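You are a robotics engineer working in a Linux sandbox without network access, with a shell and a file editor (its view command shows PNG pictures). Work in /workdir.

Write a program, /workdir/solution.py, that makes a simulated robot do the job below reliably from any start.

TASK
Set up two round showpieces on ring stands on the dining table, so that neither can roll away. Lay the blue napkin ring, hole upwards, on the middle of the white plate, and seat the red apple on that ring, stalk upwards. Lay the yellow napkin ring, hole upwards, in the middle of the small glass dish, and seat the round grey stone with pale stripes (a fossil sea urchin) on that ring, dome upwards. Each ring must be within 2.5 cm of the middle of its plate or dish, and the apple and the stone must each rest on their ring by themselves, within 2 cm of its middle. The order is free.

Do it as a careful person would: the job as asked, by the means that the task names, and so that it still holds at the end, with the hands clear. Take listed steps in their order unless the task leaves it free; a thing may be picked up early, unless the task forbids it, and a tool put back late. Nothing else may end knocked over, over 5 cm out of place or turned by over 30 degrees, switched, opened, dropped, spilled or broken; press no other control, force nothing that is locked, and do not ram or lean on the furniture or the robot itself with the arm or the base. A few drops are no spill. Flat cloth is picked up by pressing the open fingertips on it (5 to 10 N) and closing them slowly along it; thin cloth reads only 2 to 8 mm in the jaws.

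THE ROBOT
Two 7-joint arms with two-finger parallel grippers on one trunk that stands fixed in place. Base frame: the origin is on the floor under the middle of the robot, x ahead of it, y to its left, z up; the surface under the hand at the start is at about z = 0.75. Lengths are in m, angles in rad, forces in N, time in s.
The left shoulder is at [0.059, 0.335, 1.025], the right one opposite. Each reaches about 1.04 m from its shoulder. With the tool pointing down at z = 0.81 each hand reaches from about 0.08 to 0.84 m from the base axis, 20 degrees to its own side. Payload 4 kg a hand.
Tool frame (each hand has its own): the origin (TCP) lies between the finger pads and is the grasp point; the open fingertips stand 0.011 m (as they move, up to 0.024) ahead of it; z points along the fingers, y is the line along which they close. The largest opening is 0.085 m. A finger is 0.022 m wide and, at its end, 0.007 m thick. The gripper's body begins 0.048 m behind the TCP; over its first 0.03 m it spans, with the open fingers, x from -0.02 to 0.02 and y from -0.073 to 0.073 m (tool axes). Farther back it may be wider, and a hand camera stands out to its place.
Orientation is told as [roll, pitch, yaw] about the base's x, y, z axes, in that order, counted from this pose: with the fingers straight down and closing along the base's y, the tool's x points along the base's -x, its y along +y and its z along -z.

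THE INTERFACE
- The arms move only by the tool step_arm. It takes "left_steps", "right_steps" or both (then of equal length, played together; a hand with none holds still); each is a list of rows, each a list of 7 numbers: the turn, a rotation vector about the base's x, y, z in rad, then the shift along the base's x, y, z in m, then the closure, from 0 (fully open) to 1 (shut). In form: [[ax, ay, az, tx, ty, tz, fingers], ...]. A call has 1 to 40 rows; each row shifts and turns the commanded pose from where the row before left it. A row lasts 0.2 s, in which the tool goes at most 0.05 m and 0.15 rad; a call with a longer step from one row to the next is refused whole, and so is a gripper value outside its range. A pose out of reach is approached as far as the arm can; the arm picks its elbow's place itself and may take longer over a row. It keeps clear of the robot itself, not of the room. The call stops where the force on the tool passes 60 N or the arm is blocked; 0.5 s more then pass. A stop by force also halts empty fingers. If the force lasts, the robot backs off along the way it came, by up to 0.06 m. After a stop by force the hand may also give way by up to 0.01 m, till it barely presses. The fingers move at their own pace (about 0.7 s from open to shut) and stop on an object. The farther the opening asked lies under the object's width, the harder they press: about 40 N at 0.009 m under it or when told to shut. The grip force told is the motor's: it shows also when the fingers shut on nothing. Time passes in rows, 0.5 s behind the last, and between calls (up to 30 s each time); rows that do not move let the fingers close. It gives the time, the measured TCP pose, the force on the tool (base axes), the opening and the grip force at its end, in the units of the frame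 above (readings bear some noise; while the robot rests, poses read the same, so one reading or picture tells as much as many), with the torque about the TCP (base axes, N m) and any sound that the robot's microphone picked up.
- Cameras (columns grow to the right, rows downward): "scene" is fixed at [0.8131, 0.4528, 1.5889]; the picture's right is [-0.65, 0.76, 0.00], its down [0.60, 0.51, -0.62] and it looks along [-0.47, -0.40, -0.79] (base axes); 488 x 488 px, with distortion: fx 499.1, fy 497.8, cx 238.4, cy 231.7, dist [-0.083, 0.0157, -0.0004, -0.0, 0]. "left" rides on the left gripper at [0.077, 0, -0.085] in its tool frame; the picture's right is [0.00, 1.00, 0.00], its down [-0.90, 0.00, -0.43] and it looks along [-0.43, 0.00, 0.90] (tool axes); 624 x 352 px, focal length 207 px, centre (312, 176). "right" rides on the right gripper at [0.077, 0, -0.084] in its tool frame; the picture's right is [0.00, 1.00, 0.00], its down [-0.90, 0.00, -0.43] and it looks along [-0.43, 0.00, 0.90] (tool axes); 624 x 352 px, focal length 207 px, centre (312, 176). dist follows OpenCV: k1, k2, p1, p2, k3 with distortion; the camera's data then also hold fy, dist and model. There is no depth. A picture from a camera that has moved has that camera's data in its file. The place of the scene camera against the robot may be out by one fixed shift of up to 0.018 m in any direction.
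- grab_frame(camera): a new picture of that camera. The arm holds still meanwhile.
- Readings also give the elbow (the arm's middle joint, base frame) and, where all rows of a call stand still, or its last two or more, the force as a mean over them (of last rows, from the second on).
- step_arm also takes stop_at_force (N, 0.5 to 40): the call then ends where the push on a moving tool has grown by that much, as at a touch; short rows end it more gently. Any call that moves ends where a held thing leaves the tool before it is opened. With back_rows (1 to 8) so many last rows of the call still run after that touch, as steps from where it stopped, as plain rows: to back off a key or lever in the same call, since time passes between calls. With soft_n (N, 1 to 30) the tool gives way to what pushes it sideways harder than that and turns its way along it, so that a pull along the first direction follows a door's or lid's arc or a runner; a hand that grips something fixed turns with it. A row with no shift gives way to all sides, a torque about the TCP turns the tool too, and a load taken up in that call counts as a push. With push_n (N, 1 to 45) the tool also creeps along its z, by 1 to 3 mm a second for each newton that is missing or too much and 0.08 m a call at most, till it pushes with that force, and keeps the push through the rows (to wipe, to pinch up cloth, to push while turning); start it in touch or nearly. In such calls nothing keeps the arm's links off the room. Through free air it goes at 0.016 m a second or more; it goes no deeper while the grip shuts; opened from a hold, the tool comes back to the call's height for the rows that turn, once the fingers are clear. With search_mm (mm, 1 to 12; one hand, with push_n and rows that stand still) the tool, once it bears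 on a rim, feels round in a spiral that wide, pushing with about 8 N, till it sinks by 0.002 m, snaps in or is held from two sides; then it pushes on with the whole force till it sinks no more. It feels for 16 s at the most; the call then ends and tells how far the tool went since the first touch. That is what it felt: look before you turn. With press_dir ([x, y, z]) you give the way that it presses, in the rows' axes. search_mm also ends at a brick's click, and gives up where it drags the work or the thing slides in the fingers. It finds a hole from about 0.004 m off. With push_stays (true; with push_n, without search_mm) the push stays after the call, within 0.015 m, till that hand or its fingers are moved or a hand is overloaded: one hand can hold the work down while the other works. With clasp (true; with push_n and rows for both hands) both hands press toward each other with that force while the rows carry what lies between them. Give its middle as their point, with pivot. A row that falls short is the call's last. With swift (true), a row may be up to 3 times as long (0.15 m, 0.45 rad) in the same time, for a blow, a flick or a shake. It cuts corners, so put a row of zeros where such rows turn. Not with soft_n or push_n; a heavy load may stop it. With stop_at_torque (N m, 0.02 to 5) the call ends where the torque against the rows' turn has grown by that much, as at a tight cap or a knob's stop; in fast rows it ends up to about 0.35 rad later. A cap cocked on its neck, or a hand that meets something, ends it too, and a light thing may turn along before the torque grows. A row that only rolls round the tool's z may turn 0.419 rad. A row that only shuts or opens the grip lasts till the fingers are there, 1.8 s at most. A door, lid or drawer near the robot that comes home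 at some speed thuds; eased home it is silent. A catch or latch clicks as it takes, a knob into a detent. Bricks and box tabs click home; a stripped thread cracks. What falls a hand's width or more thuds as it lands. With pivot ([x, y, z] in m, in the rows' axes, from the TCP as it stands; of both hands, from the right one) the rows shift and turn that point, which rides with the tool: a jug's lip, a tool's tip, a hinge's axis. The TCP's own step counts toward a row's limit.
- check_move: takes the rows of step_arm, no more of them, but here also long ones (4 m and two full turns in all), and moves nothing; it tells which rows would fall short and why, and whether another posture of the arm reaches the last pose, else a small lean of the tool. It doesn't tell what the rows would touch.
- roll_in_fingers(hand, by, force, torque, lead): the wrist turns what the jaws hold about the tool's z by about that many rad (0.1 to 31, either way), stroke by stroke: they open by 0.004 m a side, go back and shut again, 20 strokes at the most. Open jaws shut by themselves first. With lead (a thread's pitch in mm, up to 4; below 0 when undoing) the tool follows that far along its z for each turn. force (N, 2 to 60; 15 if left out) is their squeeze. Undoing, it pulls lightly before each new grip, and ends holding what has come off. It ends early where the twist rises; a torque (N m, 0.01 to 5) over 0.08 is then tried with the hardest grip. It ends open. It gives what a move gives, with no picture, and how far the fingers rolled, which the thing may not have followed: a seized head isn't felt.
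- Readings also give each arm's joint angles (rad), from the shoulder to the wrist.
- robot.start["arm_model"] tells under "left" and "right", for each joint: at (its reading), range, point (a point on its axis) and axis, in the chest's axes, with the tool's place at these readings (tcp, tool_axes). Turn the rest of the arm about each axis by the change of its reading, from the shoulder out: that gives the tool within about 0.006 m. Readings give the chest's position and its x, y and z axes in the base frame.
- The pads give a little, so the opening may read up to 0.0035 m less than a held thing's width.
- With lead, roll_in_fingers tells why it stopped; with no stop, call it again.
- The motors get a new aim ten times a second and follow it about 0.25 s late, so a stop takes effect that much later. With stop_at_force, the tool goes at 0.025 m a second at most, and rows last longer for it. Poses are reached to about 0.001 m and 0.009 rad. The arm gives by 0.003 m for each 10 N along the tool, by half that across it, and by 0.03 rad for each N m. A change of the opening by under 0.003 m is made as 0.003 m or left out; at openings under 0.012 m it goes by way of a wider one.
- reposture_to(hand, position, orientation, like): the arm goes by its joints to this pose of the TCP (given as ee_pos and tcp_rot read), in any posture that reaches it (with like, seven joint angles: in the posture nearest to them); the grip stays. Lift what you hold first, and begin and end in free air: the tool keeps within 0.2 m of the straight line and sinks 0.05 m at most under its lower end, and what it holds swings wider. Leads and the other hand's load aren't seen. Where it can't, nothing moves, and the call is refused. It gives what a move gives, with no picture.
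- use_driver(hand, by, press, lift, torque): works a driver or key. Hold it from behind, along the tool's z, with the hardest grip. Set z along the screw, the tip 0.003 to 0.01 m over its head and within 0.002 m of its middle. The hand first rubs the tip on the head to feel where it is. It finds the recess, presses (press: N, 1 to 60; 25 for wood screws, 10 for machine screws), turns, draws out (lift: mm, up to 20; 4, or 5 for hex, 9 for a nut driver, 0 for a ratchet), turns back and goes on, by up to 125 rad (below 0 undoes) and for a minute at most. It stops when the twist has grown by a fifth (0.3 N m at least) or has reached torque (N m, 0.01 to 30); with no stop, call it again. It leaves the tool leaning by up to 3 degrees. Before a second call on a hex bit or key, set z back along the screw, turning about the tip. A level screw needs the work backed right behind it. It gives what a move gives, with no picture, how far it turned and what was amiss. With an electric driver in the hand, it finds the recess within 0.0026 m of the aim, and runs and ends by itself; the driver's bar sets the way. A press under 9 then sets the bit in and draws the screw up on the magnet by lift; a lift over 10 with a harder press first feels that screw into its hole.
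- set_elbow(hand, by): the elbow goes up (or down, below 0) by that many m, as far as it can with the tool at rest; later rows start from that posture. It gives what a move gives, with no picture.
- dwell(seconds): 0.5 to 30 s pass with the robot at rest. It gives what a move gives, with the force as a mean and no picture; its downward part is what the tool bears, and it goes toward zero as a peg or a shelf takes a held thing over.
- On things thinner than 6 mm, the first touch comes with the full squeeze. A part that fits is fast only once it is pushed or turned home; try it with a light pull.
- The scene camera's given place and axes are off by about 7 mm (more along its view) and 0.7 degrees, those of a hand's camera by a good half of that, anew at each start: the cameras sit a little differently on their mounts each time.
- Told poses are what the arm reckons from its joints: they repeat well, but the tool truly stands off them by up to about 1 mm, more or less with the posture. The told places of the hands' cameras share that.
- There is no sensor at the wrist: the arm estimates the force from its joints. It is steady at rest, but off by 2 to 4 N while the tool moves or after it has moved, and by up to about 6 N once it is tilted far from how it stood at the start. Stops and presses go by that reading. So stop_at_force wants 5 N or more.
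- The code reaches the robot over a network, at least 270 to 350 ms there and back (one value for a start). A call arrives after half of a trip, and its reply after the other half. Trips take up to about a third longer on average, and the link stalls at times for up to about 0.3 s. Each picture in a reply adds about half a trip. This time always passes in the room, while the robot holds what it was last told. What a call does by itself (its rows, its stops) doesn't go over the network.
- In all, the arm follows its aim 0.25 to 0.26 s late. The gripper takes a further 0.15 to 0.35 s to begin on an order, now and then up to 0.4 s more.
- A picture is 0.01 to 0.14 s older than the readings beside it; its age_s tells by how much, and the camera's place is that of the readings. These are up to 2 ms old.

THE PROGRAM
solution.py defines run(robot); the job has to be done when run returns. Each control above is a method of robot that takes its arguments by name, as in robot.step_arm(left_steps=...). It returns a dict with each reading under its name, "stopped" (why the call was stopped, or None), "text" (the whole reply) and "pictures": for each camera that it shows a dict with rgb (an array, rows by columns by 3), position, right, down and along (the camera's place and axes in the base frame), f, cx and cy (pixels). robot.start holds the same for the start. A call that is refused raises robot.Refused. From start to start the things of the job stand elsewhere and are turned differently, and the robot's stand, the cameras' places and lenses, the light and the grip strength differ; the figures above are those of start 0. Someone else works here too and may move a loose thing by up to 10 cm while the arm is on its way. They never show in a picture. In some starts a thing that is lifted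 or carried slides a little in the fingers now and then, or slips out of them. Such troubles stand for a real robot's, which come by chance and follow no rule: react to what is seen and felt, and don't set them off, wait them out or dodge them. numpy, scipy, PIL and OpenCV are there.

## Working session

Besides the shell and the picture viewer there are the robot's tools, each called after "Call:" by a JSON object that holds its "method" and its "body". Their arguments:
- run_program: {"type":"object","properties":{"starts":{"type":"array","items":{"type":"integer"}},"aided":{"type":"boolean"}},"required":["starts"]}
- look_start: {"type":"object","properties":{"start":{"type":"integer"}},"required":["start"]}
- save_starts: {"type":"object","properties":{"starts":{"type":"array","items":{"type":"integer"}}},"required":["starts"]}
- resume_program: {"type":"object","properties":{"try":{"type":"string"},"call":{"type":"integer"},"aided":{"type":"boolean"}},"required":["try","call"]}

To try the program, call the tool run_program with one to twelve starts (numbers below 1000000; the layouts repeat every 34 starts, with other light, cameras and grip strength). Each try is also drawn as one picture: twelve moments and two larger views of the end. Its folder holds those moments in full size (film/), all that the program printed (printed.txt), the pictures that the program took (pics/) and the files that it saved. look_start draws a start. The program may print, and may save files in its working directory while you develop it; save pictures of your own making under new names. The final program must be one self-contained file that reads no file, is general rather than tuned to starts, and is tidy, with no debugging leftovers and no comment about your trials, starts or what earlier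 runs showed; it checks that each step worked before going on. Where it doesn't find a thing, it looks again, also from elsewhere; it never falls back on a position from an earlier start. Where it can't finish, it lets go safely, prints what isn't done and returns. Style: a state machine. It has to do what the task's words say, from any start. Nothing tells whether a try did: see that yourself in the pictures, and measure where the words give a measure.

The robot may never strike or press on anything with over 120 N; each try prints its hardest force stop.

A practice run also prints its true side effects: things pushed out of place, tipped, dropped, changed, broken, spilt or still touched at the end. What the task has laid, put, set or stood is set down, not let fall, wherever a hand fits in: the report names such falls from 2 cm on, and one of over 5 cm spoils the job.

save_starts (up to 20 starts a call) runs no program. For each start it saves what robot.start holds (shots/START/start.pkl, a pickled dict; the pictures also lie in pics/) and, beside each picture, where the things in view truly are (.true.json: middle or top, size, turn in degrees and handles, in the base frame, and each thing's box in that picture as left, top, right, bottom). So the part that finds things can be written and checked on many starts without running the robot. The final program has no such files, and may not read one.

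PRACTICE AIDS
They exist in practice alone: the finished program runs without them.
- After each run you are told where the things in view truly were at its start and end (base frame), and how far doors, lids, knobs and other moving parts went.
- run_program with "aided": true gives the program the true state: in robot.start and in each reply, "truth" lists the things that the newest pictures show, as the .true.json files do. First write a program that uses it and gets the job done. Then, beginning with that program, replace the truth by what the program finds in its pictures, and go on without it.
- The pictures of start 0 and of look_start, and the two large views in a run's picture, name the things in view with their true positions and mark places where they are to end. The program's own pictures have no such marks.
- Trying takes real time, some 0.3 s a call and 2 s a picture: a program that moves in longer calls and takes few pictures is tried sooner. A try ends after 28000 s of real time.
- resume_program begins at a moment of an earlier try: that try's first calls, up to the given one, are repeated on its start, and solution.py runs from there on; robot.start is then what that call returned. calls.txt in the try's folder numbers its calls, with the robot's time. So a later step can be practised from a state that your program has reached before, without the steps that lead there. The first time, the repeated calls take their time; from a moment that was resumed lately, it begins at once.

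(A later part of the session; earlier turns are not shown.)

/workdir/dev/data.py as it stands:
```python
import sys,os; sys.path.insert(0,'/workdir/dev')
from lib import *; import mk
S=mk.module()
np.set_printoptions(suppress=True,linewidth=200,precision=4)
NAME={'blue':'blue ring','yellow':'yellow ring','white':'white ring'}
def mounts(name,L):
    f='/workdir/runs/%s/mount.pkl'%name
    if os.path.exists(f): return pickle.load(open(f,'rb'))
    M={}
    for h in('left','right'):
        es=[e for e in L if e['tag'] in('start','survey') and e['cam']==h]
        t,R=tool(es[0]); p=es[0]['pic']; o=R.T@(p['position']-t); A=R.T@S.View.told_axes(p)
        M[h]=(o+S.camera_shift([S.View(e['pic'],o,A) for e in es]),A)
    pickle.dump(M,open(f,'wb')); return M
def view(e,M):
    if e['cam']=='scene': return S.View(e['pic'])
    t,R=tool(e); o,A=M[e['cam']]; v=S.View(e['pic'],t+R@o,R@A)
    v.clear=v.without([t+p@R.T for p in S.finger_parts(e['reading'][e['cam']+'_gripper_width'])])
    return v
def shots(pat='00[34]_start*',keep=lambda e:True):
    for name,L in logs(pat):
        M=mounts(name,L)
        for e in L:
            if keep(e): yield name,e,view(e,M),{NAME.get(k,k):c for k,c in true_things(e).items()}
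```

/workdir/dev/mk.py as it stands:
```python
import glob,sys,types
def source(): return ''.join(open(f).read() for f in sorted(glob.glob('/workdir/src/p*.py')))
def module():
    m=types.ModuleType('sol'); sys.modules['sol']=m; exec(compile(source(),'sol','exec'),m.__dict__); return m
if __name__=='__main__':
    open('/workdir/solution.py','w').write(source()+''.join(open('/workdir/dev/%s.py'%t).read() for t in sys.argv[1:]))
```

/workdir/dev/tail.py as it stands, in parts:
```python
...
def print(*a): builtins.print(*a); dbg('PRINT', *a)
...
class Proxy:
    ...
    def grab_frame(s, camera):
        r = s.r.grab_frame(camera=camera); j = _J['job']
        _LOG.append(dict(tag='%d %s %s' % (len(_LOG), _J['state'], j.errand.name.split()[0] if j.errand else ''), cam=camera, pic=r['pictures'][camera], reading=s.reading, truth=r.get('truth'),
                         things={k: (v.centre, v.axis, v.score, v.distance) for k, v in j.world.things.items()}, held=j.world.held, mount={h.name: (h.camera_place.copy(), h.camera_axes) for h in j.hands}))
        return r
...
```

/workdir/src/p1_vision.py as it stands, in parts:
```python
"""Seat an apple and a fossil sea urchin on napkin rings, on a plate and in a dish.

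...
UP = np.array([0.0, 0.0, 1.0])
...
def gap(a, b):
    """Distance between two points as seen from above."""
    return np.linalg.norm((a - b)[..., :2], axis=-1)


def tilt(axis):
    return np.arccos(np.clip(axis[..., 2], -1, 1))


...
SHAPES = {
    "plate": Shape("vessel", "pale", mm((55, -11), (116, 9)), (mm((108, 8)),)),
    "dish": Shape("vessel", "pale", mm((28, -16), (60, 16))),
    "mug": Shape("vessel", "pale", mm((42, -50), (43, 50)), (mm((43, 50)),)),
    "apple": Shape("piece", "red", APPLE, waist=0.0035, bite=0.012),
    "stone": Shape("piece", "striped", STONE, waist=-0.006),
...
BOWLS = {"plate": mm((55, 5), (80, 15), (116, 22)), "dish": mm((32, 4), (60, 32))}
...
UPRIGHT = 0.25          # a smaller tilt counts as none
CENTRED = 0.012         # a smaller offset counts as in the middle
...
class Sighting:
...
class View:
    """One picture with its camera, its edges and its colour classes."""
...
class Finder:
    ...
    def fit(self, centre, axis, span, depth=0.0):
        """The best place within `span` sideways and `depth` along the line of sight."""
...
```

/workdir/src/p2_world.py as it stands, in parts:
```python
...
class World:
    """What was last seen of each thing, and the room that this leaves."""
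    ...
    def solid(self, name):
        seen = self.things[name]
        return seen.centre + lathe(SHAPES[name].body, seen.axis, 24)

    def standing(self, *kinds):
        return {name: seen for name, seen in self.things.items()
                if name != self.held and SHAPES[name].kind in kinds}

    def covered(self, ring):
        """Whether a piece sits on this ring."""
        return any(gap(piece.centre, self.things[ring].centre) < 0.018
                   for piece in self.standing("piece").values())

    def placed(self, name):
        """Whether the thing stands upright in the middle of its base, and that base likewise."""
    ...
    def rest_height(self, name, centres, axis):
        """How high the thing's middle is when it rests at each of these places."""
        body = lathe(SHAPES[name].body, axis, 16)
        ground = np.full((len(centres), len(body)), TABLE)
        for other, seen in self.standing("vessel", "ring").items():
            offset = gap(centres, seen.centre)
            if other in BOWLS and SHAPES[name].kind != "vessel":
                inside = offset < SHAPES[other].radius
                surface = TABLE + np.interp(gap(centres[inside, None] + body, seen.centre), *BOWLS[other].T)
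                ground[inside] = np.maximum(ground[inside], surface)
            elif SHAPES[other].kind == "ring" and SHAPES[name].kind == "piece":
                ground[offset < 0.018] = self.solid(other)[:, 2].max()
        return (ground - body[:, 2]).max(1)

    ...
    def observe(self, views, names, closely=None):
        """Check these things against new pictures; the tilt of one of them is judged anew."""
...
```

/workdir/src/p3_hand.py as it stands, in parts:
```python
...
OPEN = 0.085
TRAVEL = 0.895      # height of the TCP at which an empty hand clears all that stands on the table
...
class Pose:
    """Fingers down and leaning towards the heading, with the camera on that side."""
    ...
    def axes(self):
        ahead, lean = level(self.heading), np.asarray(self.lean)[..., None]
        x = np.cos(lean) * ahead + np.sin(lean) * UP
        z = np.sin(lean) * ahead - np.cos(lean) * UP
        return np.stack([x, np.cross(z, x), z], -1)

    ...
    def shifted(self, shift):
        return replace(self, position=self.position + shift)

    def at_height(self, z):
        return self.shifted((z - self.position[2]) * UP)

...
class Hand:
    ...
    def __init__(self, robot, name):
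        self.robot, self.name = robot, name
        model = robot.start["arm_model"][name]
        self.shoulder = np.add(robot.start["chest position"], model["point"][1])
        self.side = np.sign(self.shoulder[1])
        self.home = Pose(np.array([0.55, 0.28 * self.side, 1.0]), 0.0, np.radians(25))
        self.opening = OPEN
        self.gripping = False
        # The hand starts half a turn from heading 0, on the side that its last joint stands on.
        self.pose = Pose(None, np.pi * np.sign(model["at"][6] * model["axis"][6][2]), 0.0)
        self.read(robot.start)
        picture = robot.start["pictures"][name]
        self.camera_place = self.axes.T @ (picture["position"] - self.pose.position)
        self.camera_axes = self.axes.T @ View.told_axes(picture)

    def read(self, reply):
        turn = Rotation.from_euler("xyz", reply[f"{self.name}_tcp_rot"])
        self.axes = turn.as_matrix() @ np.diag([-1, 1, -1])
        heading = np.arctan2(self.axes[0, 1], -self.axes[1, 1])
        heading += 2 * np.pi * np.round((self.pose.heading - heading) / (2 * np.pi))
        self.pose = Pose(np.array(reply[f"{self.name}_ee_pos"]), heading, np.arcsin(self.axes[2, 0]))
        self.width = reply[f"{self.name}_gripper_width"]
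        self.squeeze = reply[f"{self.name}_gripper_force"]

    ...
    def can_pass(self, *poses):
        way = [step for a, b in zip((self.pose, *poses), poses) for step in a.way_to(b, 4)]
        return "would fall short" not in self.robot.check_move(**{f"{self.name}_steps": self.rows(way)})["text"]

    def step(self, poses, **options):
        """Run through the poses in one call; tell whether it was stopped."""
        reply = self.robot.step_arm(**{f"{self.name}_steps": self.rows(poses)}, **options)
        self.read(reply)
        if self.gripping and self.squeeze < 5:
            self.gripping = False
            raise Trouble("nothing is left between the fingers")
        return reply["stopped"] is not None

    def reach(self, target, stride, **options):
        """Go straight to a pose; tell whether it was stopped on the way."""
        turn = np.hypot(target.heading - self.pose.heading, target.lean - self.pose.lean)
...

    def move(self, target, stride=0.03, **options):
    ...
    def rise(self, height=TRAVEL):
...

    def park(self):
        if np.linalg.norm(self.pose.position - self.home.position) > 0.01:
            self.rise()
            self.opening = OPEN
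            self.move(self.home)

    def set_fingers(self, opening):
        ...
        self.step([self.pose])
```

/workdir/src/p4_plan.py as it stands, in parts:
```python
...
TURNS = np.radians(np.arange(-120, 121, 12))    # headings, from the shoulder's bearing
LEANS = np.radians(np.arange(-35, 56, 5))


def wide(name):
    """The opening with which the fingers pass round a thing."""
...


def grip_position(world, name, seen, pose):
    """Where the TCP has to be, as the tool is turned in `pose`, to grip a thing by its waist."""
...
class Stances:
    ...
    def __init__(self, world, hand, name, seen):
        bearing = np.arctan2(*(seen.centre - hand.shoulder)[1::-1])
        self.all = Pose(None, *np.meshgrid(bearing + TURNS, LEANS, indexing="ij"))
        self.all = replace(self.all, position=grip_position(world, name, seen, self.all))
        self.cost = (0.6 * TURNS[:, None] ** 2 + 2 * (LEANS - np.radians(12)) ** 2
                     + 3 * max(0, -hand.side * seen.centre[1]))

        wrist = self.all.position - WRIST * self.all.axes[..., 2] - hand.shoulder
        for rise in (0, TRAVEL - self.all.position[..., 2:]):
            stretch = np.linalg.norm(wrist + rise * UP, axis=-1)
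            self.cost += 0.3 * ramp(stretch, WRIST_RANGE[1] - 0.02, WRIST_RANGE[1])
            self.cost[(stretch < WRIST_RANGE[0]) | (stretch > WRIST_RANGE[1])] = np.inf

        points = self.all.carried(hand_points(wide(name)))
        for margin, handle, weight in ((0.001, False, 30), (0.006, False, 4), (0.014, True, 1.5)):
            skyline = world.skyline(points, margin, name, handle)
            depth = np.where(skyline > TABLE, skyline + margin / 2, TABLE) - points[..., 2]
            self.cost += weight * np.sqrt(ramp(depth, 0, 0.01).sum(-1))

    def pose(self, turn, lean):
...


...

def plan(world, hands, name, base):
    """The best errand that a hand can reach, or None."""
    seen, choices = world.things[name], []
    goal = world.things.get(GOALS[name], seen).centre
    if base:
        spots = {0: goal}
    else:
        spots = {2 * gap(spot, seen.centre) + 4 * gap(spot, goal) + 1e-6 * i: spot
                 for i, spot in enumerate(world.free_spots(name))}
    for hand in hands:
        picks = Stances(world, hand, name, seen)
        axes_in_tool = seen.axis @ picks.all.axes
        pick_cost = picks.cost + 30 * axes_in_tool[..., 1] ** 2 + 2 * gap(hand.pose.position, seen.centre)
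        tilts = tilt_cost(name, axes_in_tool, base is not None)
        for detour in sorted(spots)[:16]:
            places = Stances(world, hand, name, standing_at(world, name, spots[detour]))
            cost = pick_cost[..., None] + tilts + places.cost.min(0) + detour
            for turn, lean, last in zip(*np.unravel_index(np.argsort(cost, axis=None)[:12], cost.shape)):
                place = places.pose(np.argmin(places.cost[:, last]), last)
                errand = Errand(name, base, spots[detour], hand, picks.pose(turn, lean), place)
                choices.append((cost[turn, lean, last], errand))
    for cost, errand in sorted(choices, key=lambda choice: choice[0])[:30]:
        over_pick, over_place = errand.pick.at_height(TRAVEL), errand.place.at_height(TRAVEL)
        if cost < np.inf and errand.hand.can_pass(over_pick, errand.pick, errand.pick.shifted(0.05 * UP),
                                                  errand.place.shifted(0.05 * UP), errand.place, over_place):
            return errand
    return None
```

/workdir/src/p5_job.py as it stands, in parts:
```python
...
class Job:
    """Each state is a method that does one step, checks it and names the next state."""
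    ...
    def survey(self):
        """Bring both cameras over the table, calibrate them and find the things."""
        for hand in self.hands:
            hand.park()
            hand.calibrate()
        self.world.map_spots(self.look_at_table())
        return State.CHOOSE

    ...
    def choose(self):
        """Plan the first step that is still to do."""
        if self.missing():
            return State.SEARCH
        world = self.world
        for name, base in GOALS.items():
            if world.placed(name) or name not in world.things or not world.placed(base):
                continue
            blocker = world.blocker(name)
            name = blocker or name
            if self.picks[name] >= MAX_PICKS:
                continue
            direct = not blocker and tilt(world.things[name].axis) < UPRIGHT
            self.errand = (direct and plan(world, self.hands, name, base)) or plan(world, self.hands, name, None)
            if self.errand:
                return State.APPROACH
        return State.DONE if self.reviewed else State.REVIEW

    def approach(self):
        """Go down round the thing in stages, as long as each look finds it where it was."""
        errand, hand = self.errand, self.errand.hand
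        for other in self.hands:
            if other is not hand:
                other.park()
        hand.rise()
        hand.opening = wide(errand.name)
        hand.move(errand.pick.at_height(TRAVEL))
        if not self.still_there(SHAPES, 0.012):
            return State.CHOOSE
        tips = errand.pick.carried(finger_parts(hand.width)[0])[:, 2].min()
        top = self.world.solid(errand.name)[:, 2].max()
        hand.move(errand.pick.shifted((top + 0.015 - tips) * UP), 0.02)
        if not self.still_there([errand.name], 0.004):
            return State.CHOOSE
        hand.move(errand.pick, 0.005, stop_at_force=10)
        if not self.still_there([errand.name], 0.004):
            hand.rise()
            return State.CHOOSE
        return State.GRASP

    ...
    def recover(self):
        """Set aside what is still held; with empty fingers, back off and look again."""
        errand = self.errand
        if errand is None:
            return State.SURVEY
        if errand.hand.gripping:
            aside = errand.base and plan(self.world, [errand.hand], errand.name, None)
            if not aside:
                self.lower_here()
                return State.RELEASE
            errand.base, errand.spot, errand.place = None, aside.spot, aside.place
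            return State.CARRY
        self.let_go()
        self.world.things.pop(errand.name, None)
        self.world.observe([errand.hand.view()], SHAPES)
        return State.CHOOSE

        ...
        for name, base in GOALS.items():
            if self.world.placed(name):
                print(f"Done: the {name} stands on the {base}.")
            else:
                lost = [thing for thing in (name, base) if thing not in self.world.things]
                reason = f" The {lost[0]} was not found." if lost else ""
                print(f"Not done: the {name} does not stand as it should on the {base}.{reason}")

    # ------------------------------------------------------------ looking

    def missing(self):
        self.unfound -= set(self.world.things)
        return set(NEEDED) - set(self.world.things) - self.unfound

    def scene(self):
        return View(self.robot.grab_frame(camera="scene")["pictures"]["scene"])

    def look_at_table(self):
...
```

```bash
cd /workdir && python3 - <<'E'
import re
def sub(f,a,b,n=1):
    s=open(f).read(); assert s.count(a)>=1,(f,a); open(f,'w').write(s.replace(a,b) if n==0 else s.replace(a,b,n))
f='src/p3_hand.py'
sub(f,'''        self.opening = OPEN
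        self.gripping = False
        # The hand starts half a turn from heading 0, on the side that its last joint stands on.
        self.pose = Pose(None, np.pi * np.sign(model["at"][6] * model["axis"][6][2]), 0.0)
        self.read(robot.start)
''','''        self.aside = Pose(np.array([0.45, 0.50 * self.side, 1.05]), 0.4 * self.side, np.radians(15))
        self.opening = OPEN
        self.gripping = False
        # The hand starts half a turn from heading 0, on the side that its last joint stands on.
        self.read(robot.start, np.pi * np.sign(model["at"][6] * model["axis"][6][2]))
''')
sub(f,'''    def read(self, reply):
        turn''','''    def read(self, reply, rough_heading):
        turn''')
sub(f,'np.round((self.pose.heading - heading) / (2 * np.pi))','np.round((rough_heading - heading) / (2 * np.pi))')
sub(f,'        self.read(reply)\n','        self.read(reply, (self.pose.heading + poses[-1].heading) / 2)\n')
sub(f,'''    def park(self):
        if np.linalg.norm(self.pose.position - self.home.position) > 0.01:
            self.rise()
            self.opening = OPEN
            self.move(self.home)
''','''    def park(self, pose):
        if np.linalg.norm(self.pose.position - pose.position) > 0.01:
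            self.rise()
            self.opening = OPEN
            self.move(pose)
''')
f='src/p4_plan.py'
sub(f,'''LEANS = np.radians(np.arange(-35, 56, 5))
''','''LEANS = np.radians(np.arange(-35, 56, 5))
MAX_CROSSING = 0.22     # how far a hand may go to the other hand's side
''')
sub(f,'''        self.cost = (0.6 * TURNS[:, None] ** 2 + 2 * (LEANS - np.radians(12)) ** 2
                     + 3 * max(0, -hand.side * seen.centre[1]))
''','''        crossing = max(0, -hand.side * seen.centre[1])
        self.cost = 0.6 * TURNS[:, None] ** 2 + 2 * (LEANS - np.radians(12)) ** 2
        self.cost += 3 * crossing if crossing < MAX_CROSSING else np.inf
''')
sub(f,'''def plan(world, hands, name, base):
    """The best errand that a hand can reach, or None."""''','''def errands(world, hands, name, base):
    """Ways to bring a thing onto its base, or else onto a free spot; the best come first."""''')
s=open(f).read(); i=s.index('    for cost, errand in sorted(choices')
open(f,'w').write(s[:i]+'''    return [errand for cost, errand in sorted(choices, key=lambda choice: choice[0])[:30] if cost < np.inf]
''')
f='src/p5_job.py'
sub(f,'hand.park()','hand.park(hand.home)',0)
sub(f,'(direct and plan(world, self.hands, name, base)) or plan(world, self.hands, name, None)','(direct and self.plan(self.hands, name, base)) or self.plan(self.hands, name, None)')
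sub(f,'plan(self.world, [errand.hand], errand.name, None)','self.plan([errand.hand], errand.name, None)')
sub(f,'''        for other in self.hands:
            if other is not hand:
                other.park(hand.home)
''','') if False else None
s=open(f).read()
s=s.replace('''        for other in self.hands:
            if other is not hand:
                other.park()
''','')
s=s.replace('''    # ------------------------------------------------------------ looking
''','''    # ------------------------------------------------------------ planning

    def plan(self, hands, name, base):
        """The best errand that a hand can go through with the other hand aside, or None."""
        for errand in errands(self.world, hands, name, base):
            for other in self.hands:
                if other is not errand.hand:
                    other.park(other.aside)
            pick, place = errand.pick, errand.place
            if errand.hand.can_pass(pick.at_height(TRAVEL), pick, pick.shifted(0.05 * UP),
                                    place.shifted(0.05 * UP), place, place.at_height(TRAVEL)):
                return errand
        return None

    # ------------------------------------------------------------ looking
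''')
open(f,'w').write(s)
f='src/p2_world.py'
sub(f,'''        """Whether a piece sits on this ring."""
        return any(gap(piece.centre, self.things[ring].centre) < 0.018
                   for piece in self.standing("piece").values())
''','''        """Whether a piece sits on this ring."""
        seen = self.things[ring]
        return tilt(seen.axis) < UPRIGHT and any(gap(piece.centre, seen.centre) < 0.018
                                                 for piece in self.standing("piece").values())
''')
sub(f,'''elif SHAPES[other].kind == "ring" and SHAPES[name].kind == "piece":''','''elif SHAPES[other].kind == "ring" and SHAPES[name].kind == "piece" and tilt(seen.axis) < UPRIGHT:''')
E
grep -n "park" src/*.py; grep -rn "left the tool" runs/*/out.txt runs/*/printed.txt | cut -c1-200 | head -20
```

```text
src/p3_hand.py:176:    def park(self, pose):
src/p5_job.py:61:            hand.park(hand.home)
src/p5_job.py:75:                    hand.park(hand.home)
src/p5_job.py:218:                    other.park(other.aside)
src/p5_job.py:236:            hand.park(hand.home)
runs/004_start13/out.txt:60:left 96.4 to [0.6503 0.1429 0.8421] err [-71.3 112.8   0.5] rot 0.180 F [-0.9, -1.5, 1.6] w 0.0332 0.1 stopped in row 4 (left hand): the held thing left the tool; the comma
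runs/004_start13/out.txt:82:stopped in row 4 (left hand): the held thing left the tool; the commanded pose is now the measured one
runs/004_start9/out.txt:79:left 132.9 to [0.6653 0.0323 0.827 ] err [ 0.6 -1.6 -1.7] rot 0.004 F [-1.5, -1.1, -1.1] w 0.0288 0.0 stopped in row 4 (left hand): the held thing left the tool; the command
runs/004_start9/out.txt:101:stopped in row 4 (left hand): the held thing left the tool; the commanded pose is now the measured one
runs/006_start2/out.txt:69:left 187.9 to [0.5193 0.2558 0.8449] err [ -1.6   0.1 -31. ] rot 0.000 F [1.4, 1.1, -0.7] w 0.01 0.0 stopped in row 3 (left hand): the held thing left the tool; the commande
runs/008_start12/out.txt:154:    91.8 l n4 [0.6078 0.307  0.8529] err [-0.7  0.5 -0.9] F [0.4, 0.4, -2.7] w 0.0332 0.0 stopped in row 4 (left hand): the held thing left the tool; the commanded pose is
runs/008_start12/out.txt:310:   169.1 l n3 [ 0.8148 -0.0659  0.8261] err [ 0.1  0.9 -0.7] F [-0.8, 0.2, -1.3] w 0.0288 0.1 stopped in row 3 (left hand): the held thing left the tool; the commanded pos
runs/008_start12/out.txt:384:   202.0 l n3 [ 0.8083 -0.0559  0.8253] err [ 0.3 -0.4  0.5] F [-0.1, 1.1, -1.2] w 0.0288 0.2 stopped in row 3 (left hand): the held thing left the tool; the commanded pos
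runs/008_start12/out.txt:458:   235.7 l n3 [ 0.8153 -0.0211  0.8263] err [-0.6 -0.5 -0.1] F [-0.8, 1.8, -1.7] w 0.0288 0.0 stopped in row 3 (left hand): the held thing left the tool; the commanded pos
```

```bash
cd /workdir && cat > dev/ed.py <<'E'
def sub(f,a,b,n=1):
    f='/workdir/src/'+{1:'p1_vision',2:'p2_world',3:'p3_hand',4:'p4_plan',5:'p5_job'}[f]+'.py' if isinstance(f,int) else f
    s=open(f).read(); assert s.count(a)>=1,(f,a); open(f,'w').write(s.replace(a,b) if n==0 else s.replace(a,b,n))
E
python3 - <<'E'
import sys; sys.path.insert(0,'dev')
from ed import sub
sub(2,'''        """Whether a piece sits on this ring."""
        seen = self.things[ring]
        return tilt(seen.axis) < UPRIGHT and any(gap(piece.centre, seen.centre) < 0.018
                                                 for piece in self.standing("piece").values())
''','''        """Whether a piece sits on this ring."""
        return any(self.sits_on(piece, ring) for piece in self.standing("piece"))
''')
sub(2,'''    def covered(self, ring):''','''    def sits_on(self, name, other):
        """Whether this is a piece that is borne by that ring."""
        upper, lower = self.things[name], self.things[other]
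        return (SHAPES[name].kind == "piece" and SHAPES[other].kind == "ring" and tilt(lower.axis) < UPRIGHT
                and gap(upper.centre, lower.centre) < 0.018
                and upper.centre[2] - lower.centre[2] > SHAPES[name].half_height)

    def covered(self, ring):''')
sub(2,'''                and gap(self.things[name].centre, self.things[base].centre) < CENTRED)''','''                and gap(self.things[name].centre, self.things[base].centre) < CENTRED
                and (base in BOWLS or self.sits_on(name, base)))''')
sub(2,'''            centre, radius = self.things[other].centre, SHAPES[other].radius
            on_top = SHAPES[other].kind == "piece" and gap(centre, self.things[name].centre) < 0.018
            if on_top or gap(centre, self.things[base].centre) < radius + SHAPES[name].radius + 0.005:
''','''            room = gap(self.things[other].centre, self.things[base].centre) - SHAPES[other].radius
            if self.sits_on(other, name) or room < SHAPES[name].radius + 0.005:
''')
sub(2,'''                ground[offset < 0.018] = self.solid(other)[:, 2].max()''','''                over = offset < SHAPES[other].radius + 0.6 * SHAPES[name].radius
                ground[over] = self.solid(other)[:, 2].max()''')
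sub(2,'''        """Fit near a guess, then slide along the line of sight until the thing rests on something."""''','''        """Fit near a guess; if the picture allows it, slide along the line of sight to where it rests."""''')
sub(2,'''        return finder.fit(np.append(centres[best, :2], heights[best]), seen.axis, 0.003)
''','''        resting = finder.fit(np.append(centres[best, :2], heights[best]), seen.axis, 0.003)
        return seen if seen.score > resting.score + 0.12 and seen.distance < 0.25 else resting
''')
E
cat > dev/replay.py <<'E'
from data import *
def lview(e):
    if e['cam']=='scene': return S.View(e['pic'])
    return view(e,e['mount'])
def world(e):
    W=S.World(); W.things={k:S.Sighting(*v) for k,v in e['things'].items()}; W.held=e['held']; return W
def show(W): return ' | '.join('%s %s s%.2f t%.0f'%(k[:3],v.centre.round(3),v.score,np.degrees(S.tilt(v.axis))) for k,v in W.things.items())
if __name__=='__main__':
    L=pickle.load(open('/workdir/runs/'+sys.argv[1]+'/log.pkl','rb'))
    ids=[int(i) for i in sys.argv[2].split(',')]
    W=world(L[ids[0]]); print(show(W))
    W.observe([lview(L[i]) for i in ids],S.SHAPES,closely=(sys.argv[3:] or [None])[0]); print(show(W))
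    print({k:W.placed(k) for k in S.GOALS})
E
python3 dev/replay.py 008_start12 52,53,54; python3 dev/replay.py 008_start12 55 stone;  python3 dev/replay.py 008_start12 58 stone
```

```text
pla [ 0.605 -0.06   0.761] s0.78 t0 | dis [0.79  0.08  0.766] s0.84 t0 | mug [ 0.697 -0.211  0.8  ] s0.60 t0 | app [0.66  0.143 0.782] s0.80 t0 | blu [ 0.599 -0.347  0.763] s0.86 t0 | whi [ 0.749 -0.4    0.763] s0.76 t0 | yel [0.789 0.08  0.767] s0.84 t0 | sto [0.789 0.079 0.794] s0.68 t0
pla [ 0.605 -0.06   0.761] s0.78 t0 | dis [0.79  0.08  0.766] s0.84 t0 | mug [ 0.697 -0.211  0.8  ] s0.60 t0 | app [0.66  0.143 0.782] s0.80 t0 | blu [ 0.599 -0.347  0.763] s0.85 t0 | whi [ 0.75  -0.4    0.763] s0.74 t0 | yel [0.789 0.08  0.767] s0.84 t0 | sto [0.789 0.079 0.794] s0.68 t0
{'blue ring': np.False_, 'apple': np.False_, 'yellow ring': True, 'stone': np.True_}
pla [ 0.605 -0.06   0.761] s0.78 t0 | dis [0.79  0.08  0.766] s0.84 t0 | mug [ 0.697 -0.211  0.8  ] s0.60 t0 | app [0.66  0.143 0.782] s0.80 t0 | blu [ 0.599 -0.347  0.763] s0.85 t0 | whi [ 0.749 -0.4    0.763] s0.74 t0 | yel [0.782 0.087 0.779] s0.74 t60 | sto [0.803 0.066 0.772] s0.65 t0
pla [ 0.605 -0.06   0.761] s0.78 t0 | dis [0.79  0.08  0.766] s0.84 t0 | mug [ 0.697 -0.211  0.8  ] s0.60 t0 | app [0.66  0.143 0.782] s0.80 t0 | blu [ 0.599 -0.347  0.763] s0.85 t0 | whi [ 0.749 -0.4    0.763] s0.74 t0 | sto [0.786 0.085 0.768] s0.61 t0
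{'blue ring': np.False_, 'apple': np.False_, 'yellow ring': False, 'stone': False}
pla [ 0.605 -0.06   0.761] s0.78 t0 | dis [0.79  0.08  0.766] s0.84 t0 | mug [ 0.697 -0.211  0.8  ] s0.60 t0 | app [0.66  0.143 0.782] s0.80 t0 | blu [ 0.599 -0.347  0.763] s0.85 t0 | whi [ 0.749 -0.4    0.763] s0.74 t0 | yel [0.782 0.087 0.779] s0.74 t60 | sto [0.797 0.077 0.817] s0.59 t0
pla [ 0.605 -0.06   0.761] s0.78 t0 | dis [0.79  0.081 0.766] s0.79 t0 | mug [ 0.697 -0.211  0.8  ] s0.60 t0 | app [0.66  0.143 0.782] s0.80 t0 | blu [ 0.599 -0.347  0.763] s0.85 t0 | whi [ 0.749 -0.4    0.763] s0.74 t0 | yel [0.782 0.087 0.779] s0.74 t60 | sto [0.789 0.08  0.791] s0.71 t0
{'blue ring': np.False_, 'apple': np.False_, 'yellow ring': np.False_, 'stone': np.False_}
```

```bash
cd /workdir && cat > dev/x2.py <<'E'

np.set_printoptions(suppress=True, precision=1, linewidth=250)
def run(robot):
    j = Job(robot); h = j.hands[0]
    h.park(h.home); j.hands[1].park(j.hands[1].aside)
    def truth(cam='left'):
        t = [t for t in robot.grab_frame(camera=cam)['truth'] if t['name'] == 'fossil sea urchin']
        return (np.array(t[0]['centre']), t[0]['tilt']) if t else (None, None)
    c, _ = truth()
    for lean, under in [(35, .014), (30, .014), (35, .014), (30, .014), (35, .004), (30, .004), (35, .004), (30, .004), (35, .014), (30, .014)]:
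        try:
            for _ in range(2):
                p = Pose(None, np.radians(-28), np.radians(lean)); p = replace(p, position=grip_position(None, 'stone', Sighting(c, UP), p))
                h.opening = wide('stone'); h.move(p.at_height(0.85)); c, _ = truth()
            h.move(p, 0.01); h.set_fingers(0.0424 - under); h.gripping = True
            out = []
            def note():
                c, t = truth(); out.append('%s/%s' % (1000 * h.axes.T @ (c - h.pose.position), t))
            note(); out.append(str(h.squeeze))
            for z in (0.80, 0.83, 0.85):
                h.move(p.at_height(z), 0.02); note()
            h.move(p.shifted(0.01 * UP), 0.02); note(); h.reach(p.shifted(-0.005 * UP), 0.001, stop_at_force=5)
        except Trouble as t: out.append('%s at %.3f' % (t, h.pose.position[2]))
        print(lean, under, *out)
        h.set_fingers(wide('stone')); h.rise(0.88); c, _ = truth()
E
python3 dev/mk.py x2
```

```text
(no output)
```

Call:
{"method": "run_program", "body": {"starts": [0,12,46,9], "aided": true}}

```text
start 0: the program ran to its end; ended at 250 s after 193 calls; force stops 0; side effects: none; picture: runs/010_start0/film.png
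truly, at the start (base frame, m): napkin ring middle [0.45, -0.25, 0.763], turned 90.0 degrees; table plate top [0.455, 0.04, 0.755], turned 90.0 degrees; apple middle [0.64, 0.18, 0.787], turned 90.0 degrees; napkin ring middle [0.539, 0.381, 0.763], turned -102.0 degrees; table dish top [0.64, 0.18, 0.754], turned 90.0 degrees; fossil sea urchin middle [0.67, 0.03, 0.763], turned 90.0 degrees; chequered mug middle [0.556, -0.127, 0.8], turned -70.0 degrees; glass dish middle [0.64, 0.18, 0.766], turned 90.0 degrees; dinner plate middle [0.455, 0.04, 0.761], turned 90.0 degrees; napkin ring middle [0.6, -0.3, 0.763], turned 90.0 degrees
truly, at the end (base frame, m): napkin ring middle [0.45, -0.25, 0.763], turned 90.0 degrees; table plate top [0.455, 0.04, 0.755], turned 90.0 degrees; apple middle [0.64, 0.18, 0.787], turned 90.0 degrees; napkin ring middle [0.539, 0.381, 0.763], turned -102.0 degrees; fossil sea urchin middle [0.677, 0.022, 0.763], turned 90.0 degrees; glass dish middle [0.64, 0.18, 0.766], turned 90.0 degrees; chequered mug middle [0.556, -0.127, 0.8], turned -70.0 degrees; dinner plate middle [0.455, 0.04, 0.761], turned 90.0 degrees; napkin ring middle [0.6, -0.3, 0.763], turned 90.0 degrees
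35 0.014 [-3.1  0.1 14. ]/0 39.6 [-2.8  0.7 13.9]/0 [-3.   0.3 13.5]/0 [-2.   0.1 13.4]/0 [-2.5 -0.2 13.8]/0
30 0.014 [-0.9  0.8 13.6]/0 39.5 [-1.3  0.7 14.8]/0 [-0.7 -0.2 14.5]/0 [-1.   0.4 13.7]/0 [-2.  -0.2 14.1]/0
35 0.014 [-1.5  0.6 13. ]/0 40.3 [-1.2  0.1 13.6]/0 [-1.9 -0.1 13.5]/1 [-1.8  1.1 14.1]/0 [-1.3  0.4 14. ]/0
30 0.014 [-2.2  0.8 14.6]/0 38.8 [-2.1  0.7 15.3]/0 [-2.6  0.3 14.6]/0 [-2.3  0.8 14.8]/0 [-2.4  0.3 15.4]/0
35 0.004 [-2.8  1.1 13.4]/0 17.3 [-3.8  0.6 14.3]/0 [-2.6  0.6 13.5]/0 [-2.7  0.8 14.2]/1 [-3.1  0.4 13.2]/0
30 0.004 [-1.1  1.  13.6]/1 17.0 [-0.9  0.1 13.7]/0 [-1.4  0.6 14.7]/0 [-0.6  1.2 13.6]/0 [-1.6 -0.2 14.8]/0
35 0.004 [-1.6  0.6 12.4]/0 17.5 [-1.8  0.1 12.2]/0 [-1.4  1.  12.1]/1 [-2.1  0.7 12.4]/0 [-1.3  0.5 12.2]/0
30 0.004 [-2.7  0.6 13.1]/0 18.6 [-3.2  0.5 14. ]/1 [-2.6  0.5 14. ]/0 [-3.   0.9 14.2]/0 [-2.  -0.1 13.5]/0
35 0.014 [-2.5  0.1 13.5]/1 39.8 [-2.9  0.7 14.2]/1 [-2.5  0.1 14.3]/1 [-1.7  0.3 14.4]/1 [-1.2  0.2 13.6]/1
30 0.014 [-2.1  0.7 13.3]/0 39.6 [-2.  -0.  13.7]/1 [-1.8  0.5 13.5]/0 [-1.4  1.  13.7]/0 [-2.1  0.4 14.2]/0

start 12: the program ran to its end; ended at 224 s after 178 calls; force stops 0; side effects: none; picture: runs/010_start12/film.png
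truly, at the start (base frame, m): napkin ring middle [0.6, -0.35, 0.763], turned 90.0 degrees; table plate top [0.605, -0.06, 0.755], turned 90.0 degrees; apple middle [0.79, 0.08, 0.787], turned 90.0 degrees; napkin ring middle [0.613, 0.306, 0.763], turned 83.0 degrees; table dish top [0.79, 0.08, 0.754], turned 90.0 degrees; fossil sea urchin middle [0.82, -0.07, 0.763], turned 90.0 degrees; chequered mug middle [0.706, -0.227, 0.8], turned -70.0 degrees; dinner plate middle [0.605, -0.06, 0.761], turned 90.0 degrees; glass dish middle [0.79, 0.08, 0.766], turned 90.0 degrees; napkin ring middle [0.75, -0.4, 0.763], turned 90.0 degrees
truly, at the end (base frame, m): napkin ring middle [0.6, -0.35, 0.763], turned 90.0 degrees; table plate top [0.605, -0.06, 0.755], turned 90.0 degrees; apple middle [0.79, 0.08, 0.787], turned 90.0 degrees; napkin ring middle [0.613, 0.306, 0.763], turned 83.0 degrees; fossil sea urchin middle [0.816, -0.069, 0.763], turned 91.0 degrees; glass dish middle [0.79, 0.08, 0.766], turned 90.0 degrees; chequered mug middle [0.706, -0.227, 0.8], turned -70.0 degrees; dinner plate middle [0.605, -0.06, 0.761], turned 90.0 degrees; napkin ring middle [0.75, -0.4, 0.763], turned 90.0 degrees
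35 0.014 [-2.9  0.8 12.3]/0 42.2 [-3.3  0.5 13.2]/0 [-2.7  0.1 13.4]/0 [-3.4  0.5 14.1]/0 [-3.6  1.6 12.6]/9
30 0.014 [-1.7 -0.2 14. ]/0 41.5 [-2.   0.2 14.1]/1 [-2.7  0.  14.1]/0 [-1.4  0.4 13.8]/1 [-1.4 -0.2 13.9]/0
35 0.014 [-2.5 -0.4 12.6]/0 41.6 [-3.   0.1 13.8]/0 [-2.6  0.5 13. ]/1 [-1.9 -0.3 12. ]/0 [-3.2  0.3 13.2]/0
30 0.014 [-1.2  0.1 12.6]/0 42.1 [-1.7  0.3 13.1]/0 [-2.1  0.7 13.9]/0 [-1.5  0.4 14.1]/0 [-1.5 -0.2 12.9]/0
35 0.004 [-2.9 -0.2 12.7]/1 20.3 [-1.7  0.1 13.1]/1 [-2.9 -0.  13.2]/1 [-0.7 -0.2 12.2]/1 [-2.9 -0.6 12.9]/1
30 0.004 [-2.1 -0.1 14. ]/0 20.3 [-1.7 -0.5 13.3]/1 [-1.7 -0.  13.7]/1 [-1.1 -0.1 12.9]/0 [-2.4 -0.3 14.2]/0
35 0.004 [-2.3 -0.3 12.9]/0 19.8 [-3.   0.1 14. ]/0 [-2.6  0.7 13.2]/0 [-2.6  0.4 14.1]/0 [-3.9  0.9 13.7]/0
30 0.004 [-2.   0.8 12.4]/0 20.3 nothing is left between the fingers at 0.799
35 0.014 [-2.3  0.  13.2]/0 41.9 [-2.5  0.1 14.2]/1 [-2.4  0.5 13.2]/0 [-2.3 -0.1 12.5]/0 [-2.4  0.2 13.5]/1
30 0.014 [-1.2 -0.5 13.7]/0 41.7 nothing is left between the fingers at 0.799

start 46: the program ran to its end; ended at 251 s after 185 calls; force stops 0; side effects: none; picture: runs/010_start46/film.png
truly, at the start (base frame, m): napkin ring middle [0.6, -0.35, 0.763], turned 90.0 degrees; table plate top [0.605, -0.06, 0.755], turned 90.0 degrees; apple middle [0.79, 0.08, 0.787], turned 90.0 degrees; napkin ring middle [0.613, 0.306, 0.763], turned 83.0 degrees; table dish top [0.79, 0.08, 0.754], turned 90.0 degrees; fossil sea urchin middle [0.82, -0.07, 0.763], turned 90.0 degrees; chequered mug middle [0.706, -0.227, 0.8], turned -70.0 degrees; dinner plate middle [0.605, -0.06, 0.761], turned 90.0 degrees; napkin ring middle [0.75, -0.4, 0.763], turned 90.0 degrees; glass dish middle [0.79, 0.08, 0.766], turned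 90.0 degrees
truly, at the end (base frame, m): napkin ring middle [0.6, -0.35, 0.763], turned 90.0 degrees; table plate top [0.605, -0.06, 0.755], turned 90.0 degrees; apple middle [0.79, 0.08, 0.787], turned 90.0 degrees; napkin ring middle [0.613, 0.306, 0.763], turned 83.0 degrees; fossil sea urchin middle [0.803, -0.125, 0.763], turned 84.0 degrees; chequered mug middle [0.706, -0.227, 0.8], turned -70.0 degrees; glass dish middle [0.79, 0.08, 0.766], turned 90.0 degrees; dinner plate middle [0.605, -0.06, 0.761], turned 90.0 degrees; napkin ring middle [0.75, -0.4, 0.763], turned 90.0 degrees; dining chair middle [0.592, -0.13, 0.404], turned 92.0 degrees
35 0.014 [ 1.9 58.9 17.5]/0 0.6 nothing is left between the fingers at 0.799
30 0.014 [-1.7  0.  13.5]/1 33.3 [-1.5 -0.4 14.2]/1 [-2.2 -0.2 13.7]/1 [-2.   0.4 13.9]/1 [-1.5  0.2 14.1]/1
35 0.014 [-2.8 -0.5 12.7]/1 33.2 [-2.4 -0.1 12.6]/1 [-2.8  0.2 13. ]/1 [-1.7  0.2 12.2]/1 [-2.3  0.2 12.4]/1
30 0.014 [-1.1 -0.3 13.3]/1 32.9 [-1.9 -0.5 13.3]/1 [-2.4 -0.4 13.5]/1 [-2.1 -0.6 12.5]/1 [-1.5 -0.  12.4]/1
35 0.004 [-2.3  0.1 13. ]/0 17.4 [-3.1 -0.3 14. ]/1 [-2.7  0.  13.3]/0 [-2.5 -1.1 13.2]/1 [-3.1 -0.2 13.5]/1
30 0.004 [-2.1 -0.  13.9]/1 18.8 [-1.8 -1.6 13.9]/0 [-2.9 -0.2 14.9]/0 [-0.9 -0.2 12.6]/0 [-3.  -1.5 13.7]/1
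35 0.004 [-2.3  0.1 12.7]/0 17.8 [-1.9  0.4 12.6]/0 [-2.1 -0.1 13.4]/0 [-1.7 -0.6 12.5]/0 [-2.6 -0.7 13.5]/0
30 0.004 [-2.5  0.2 13.5]/0 18.6 [-3.1 -0.2 13.8]/1 [-3.   0.5 13.4]/1 [-2.1 -0.3 13.7]/1 [-2.4  0.2 13.6]/0
35 0.014 [-3.   0.1 13.4]/1 32.3 [-2.9  0.1 13.9]/1 [-3.   0.1 14. ]/1 [-2.2  0.5 12.8]/1 [-3.8 -1.5 14. ]/1
30 0.014 [-1.5 -0.4 12.6]/0 32.3 [-2.1 -0.2 13.7]/0 [-0.7  0.3 13.5]/0 [ 0.3  0.3 11.4]/1 [-1.7 -0.5 13.4]/1

start 9: the program ran to its end; ended at 258 s after 193 calls; force stops 0; side effects: none; picture: runs/010_start9/film.png
truly, at the start (base frame, m): napkin ring middle [0.45, -0.25, 0.763], turned 90.0 degrees; table plate top [0.455, 0.04, 0.755], turned 90.0 degrees; apple middle [0.64, 0.18, 0.787], turned 90.0 degrees; napkin ring middle [0.396, 0.346, 0.763], turned -76.0 degrees; table dish top [0.64, 0.18, 0.754], turned 90.0 degrees; fossil sea urchin middle [0.67, 0.03, 0.763], turned 90.0 degrees; chequered mug middle [0.556, -0.127, 0.8], turned -70.0 degrees; napkin ring middle [0.6, -0.3, 0.763], turned 90.0 degrees; dinner plate middle [0.455, 0.04, 0.761], turned 90.0 degrees; glass dish middle [0.64, 0.18, 0.766], turned 90.0 degrees
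truly, at the end (base frame, m): napkin ring middle [0.45, -0.25, 0.763], turned 90.0 degrees; table plate top [0.455, 0.04, 0.755], turned 90.0 degrees; apple middle [0.64, 0.18, 0.787], turned 90.0 degrees; napkin ring middle [0.396, 0.346, 0.763], turned -76.0 degrees; fossil sea urchin middle [0.613, 0.063, 0.763], turned 80.0 degrees; glass dish middle [0.64, 0.18, 0.766], turned 90.0 degrees; dinner plate middle [0.455, 0.04, 0.761], turned 90.0 degrees; chequered mug middle [0.556, -0.127, 0.8], turned -70.0 degrees; napkin ring middle [0.6, -0.3, 0.763], turned 90.0 degrees; dining chair middle [0.442, -0.031, 0.404], turned 92.0 degrees
35 0.014 [-1.4  0.4 12.8]/0 36.7 [-1.3  1.1 13.1]/1 [-1.8  0.1 12.9]/1 [-1.1 -0.2 12.9]/0 [-1.8  0.9 12.5]/0
30 0.014 [-2.2  0.5 12.9]/0 36.3 [-2.8  0.1 14. ]/0 [-1.7  0.2 13.6]/0 [-2.3  0.5 13.5]/0 [-2.3  0.7 13.5]/0
35 0.014 [-2.4  0.3 13.7]/0 37.2 [-2.9 -0.2 13.9]/0 [-2.5  0.1 13.4]/0 [-3.3  0.  13.9]/0 [-2.4  0.6 14. ]/0
30 0.014 [-0.7  0.8 13.5]/1 36.8 [-0.9  0.6 14.1]/1 [-1.1  0.8 14.5]/1 [-1.  -0.6 13.6]/1 [-1.2 -0.4 13.5]/1
35 0.004 [-2.8  0.1 12.1]/1 17.8 [-2.7  0.3 12.8]/1 [-3.   0.2 12.5]/1 [-2.8  0.1 12.1]/1 [-2.5 -0.  12.6]/1
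30 0.004 [-0.9  0.  13.9]/0 18.0 [-1.4  0.4 14.8]/0 [-1.3  0.1 14.7]/0 [-0.8  0.1 14.5]/1 [-1.  -0.  15.4]/0
35 0.004 [-2.3 -0.1 12.7]/1 18.0 [-2.2  0.3 13.6]/1 [-2.6 -0.1 12.7]/1 [-2.4  0.9 11.9]/1 [-2.9  0.7 12.9]/1
30 0.004 [-1.2  0.7 14. ]/1 17.1 [-0.7  0.  14.6]/0 [-1.1 -0.2 13.8]/1 [-1.   0.1 14.5]/1 [-1.8  0.6 14.3]/1 nothing is left between the fingers at 0.780
35 0.014 [-2.6 -0.1 13. ]/0 36.2 [-4.1  0.7 12.3]/0 [-2.7  0.6 13.9]/0 [-1.8  0.3 13.1]/1 [-2.1  0.1 13.1]/0
30 0.014 [-2.1 -0.  14. ]/1 36.9 [-1.8 -0.  14.3]/1 [-2.3  0.2 13.8]/1 [-2.3  0.9 14.2]/1 [-1.3  0.  13.8]/1
```

```bash
cd /workdir && python3 - <<'E'
import sys; sys.path.insert(0,'dev')
from ed import sub
sub(5,'MAX_PICKS = 7 ','MAX_PICKS = 10')
sub(5,'MAX_TROUBLES = 14','MAX_TROUBLES = 20')
E
python3 dev/mk.py tail
cat > dev/summ.py <<'E'
import sys,glob,re,pickle,numpy as np
for d in sorted(glob.glob('/workdir/runs/%s_start*'%sys.argv[1]),key=lambda d:int(d.split('start')[-1])):
    t=open(d+'/out.txt').read().split('\n')
    plans=[re.sub(r'\s+',' ',l[7:]).replace(' ring','').replace('pick ','').replace('place ','').replace('.','') for l in t if l.startswith('  plan')]
    F=[np.linalg.norm(eval(m)) for l in t for m in re.findall(r' F (\[.*?\])',l)]
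    print(d.split('/')[-1],'checks',sum('check:' in l for l in t),'maxF %.0f'%max(F),'done',sum(l.startswith('PRINT Done') for l in t))
    print('    ',' | '.join(plans))
    for l in t:
        if l.startswith('PRINT') and not l.startswith('PRINT Done') or l=='SEARCH': print('    !',l[:150])
E
```

```text
(no output)
```

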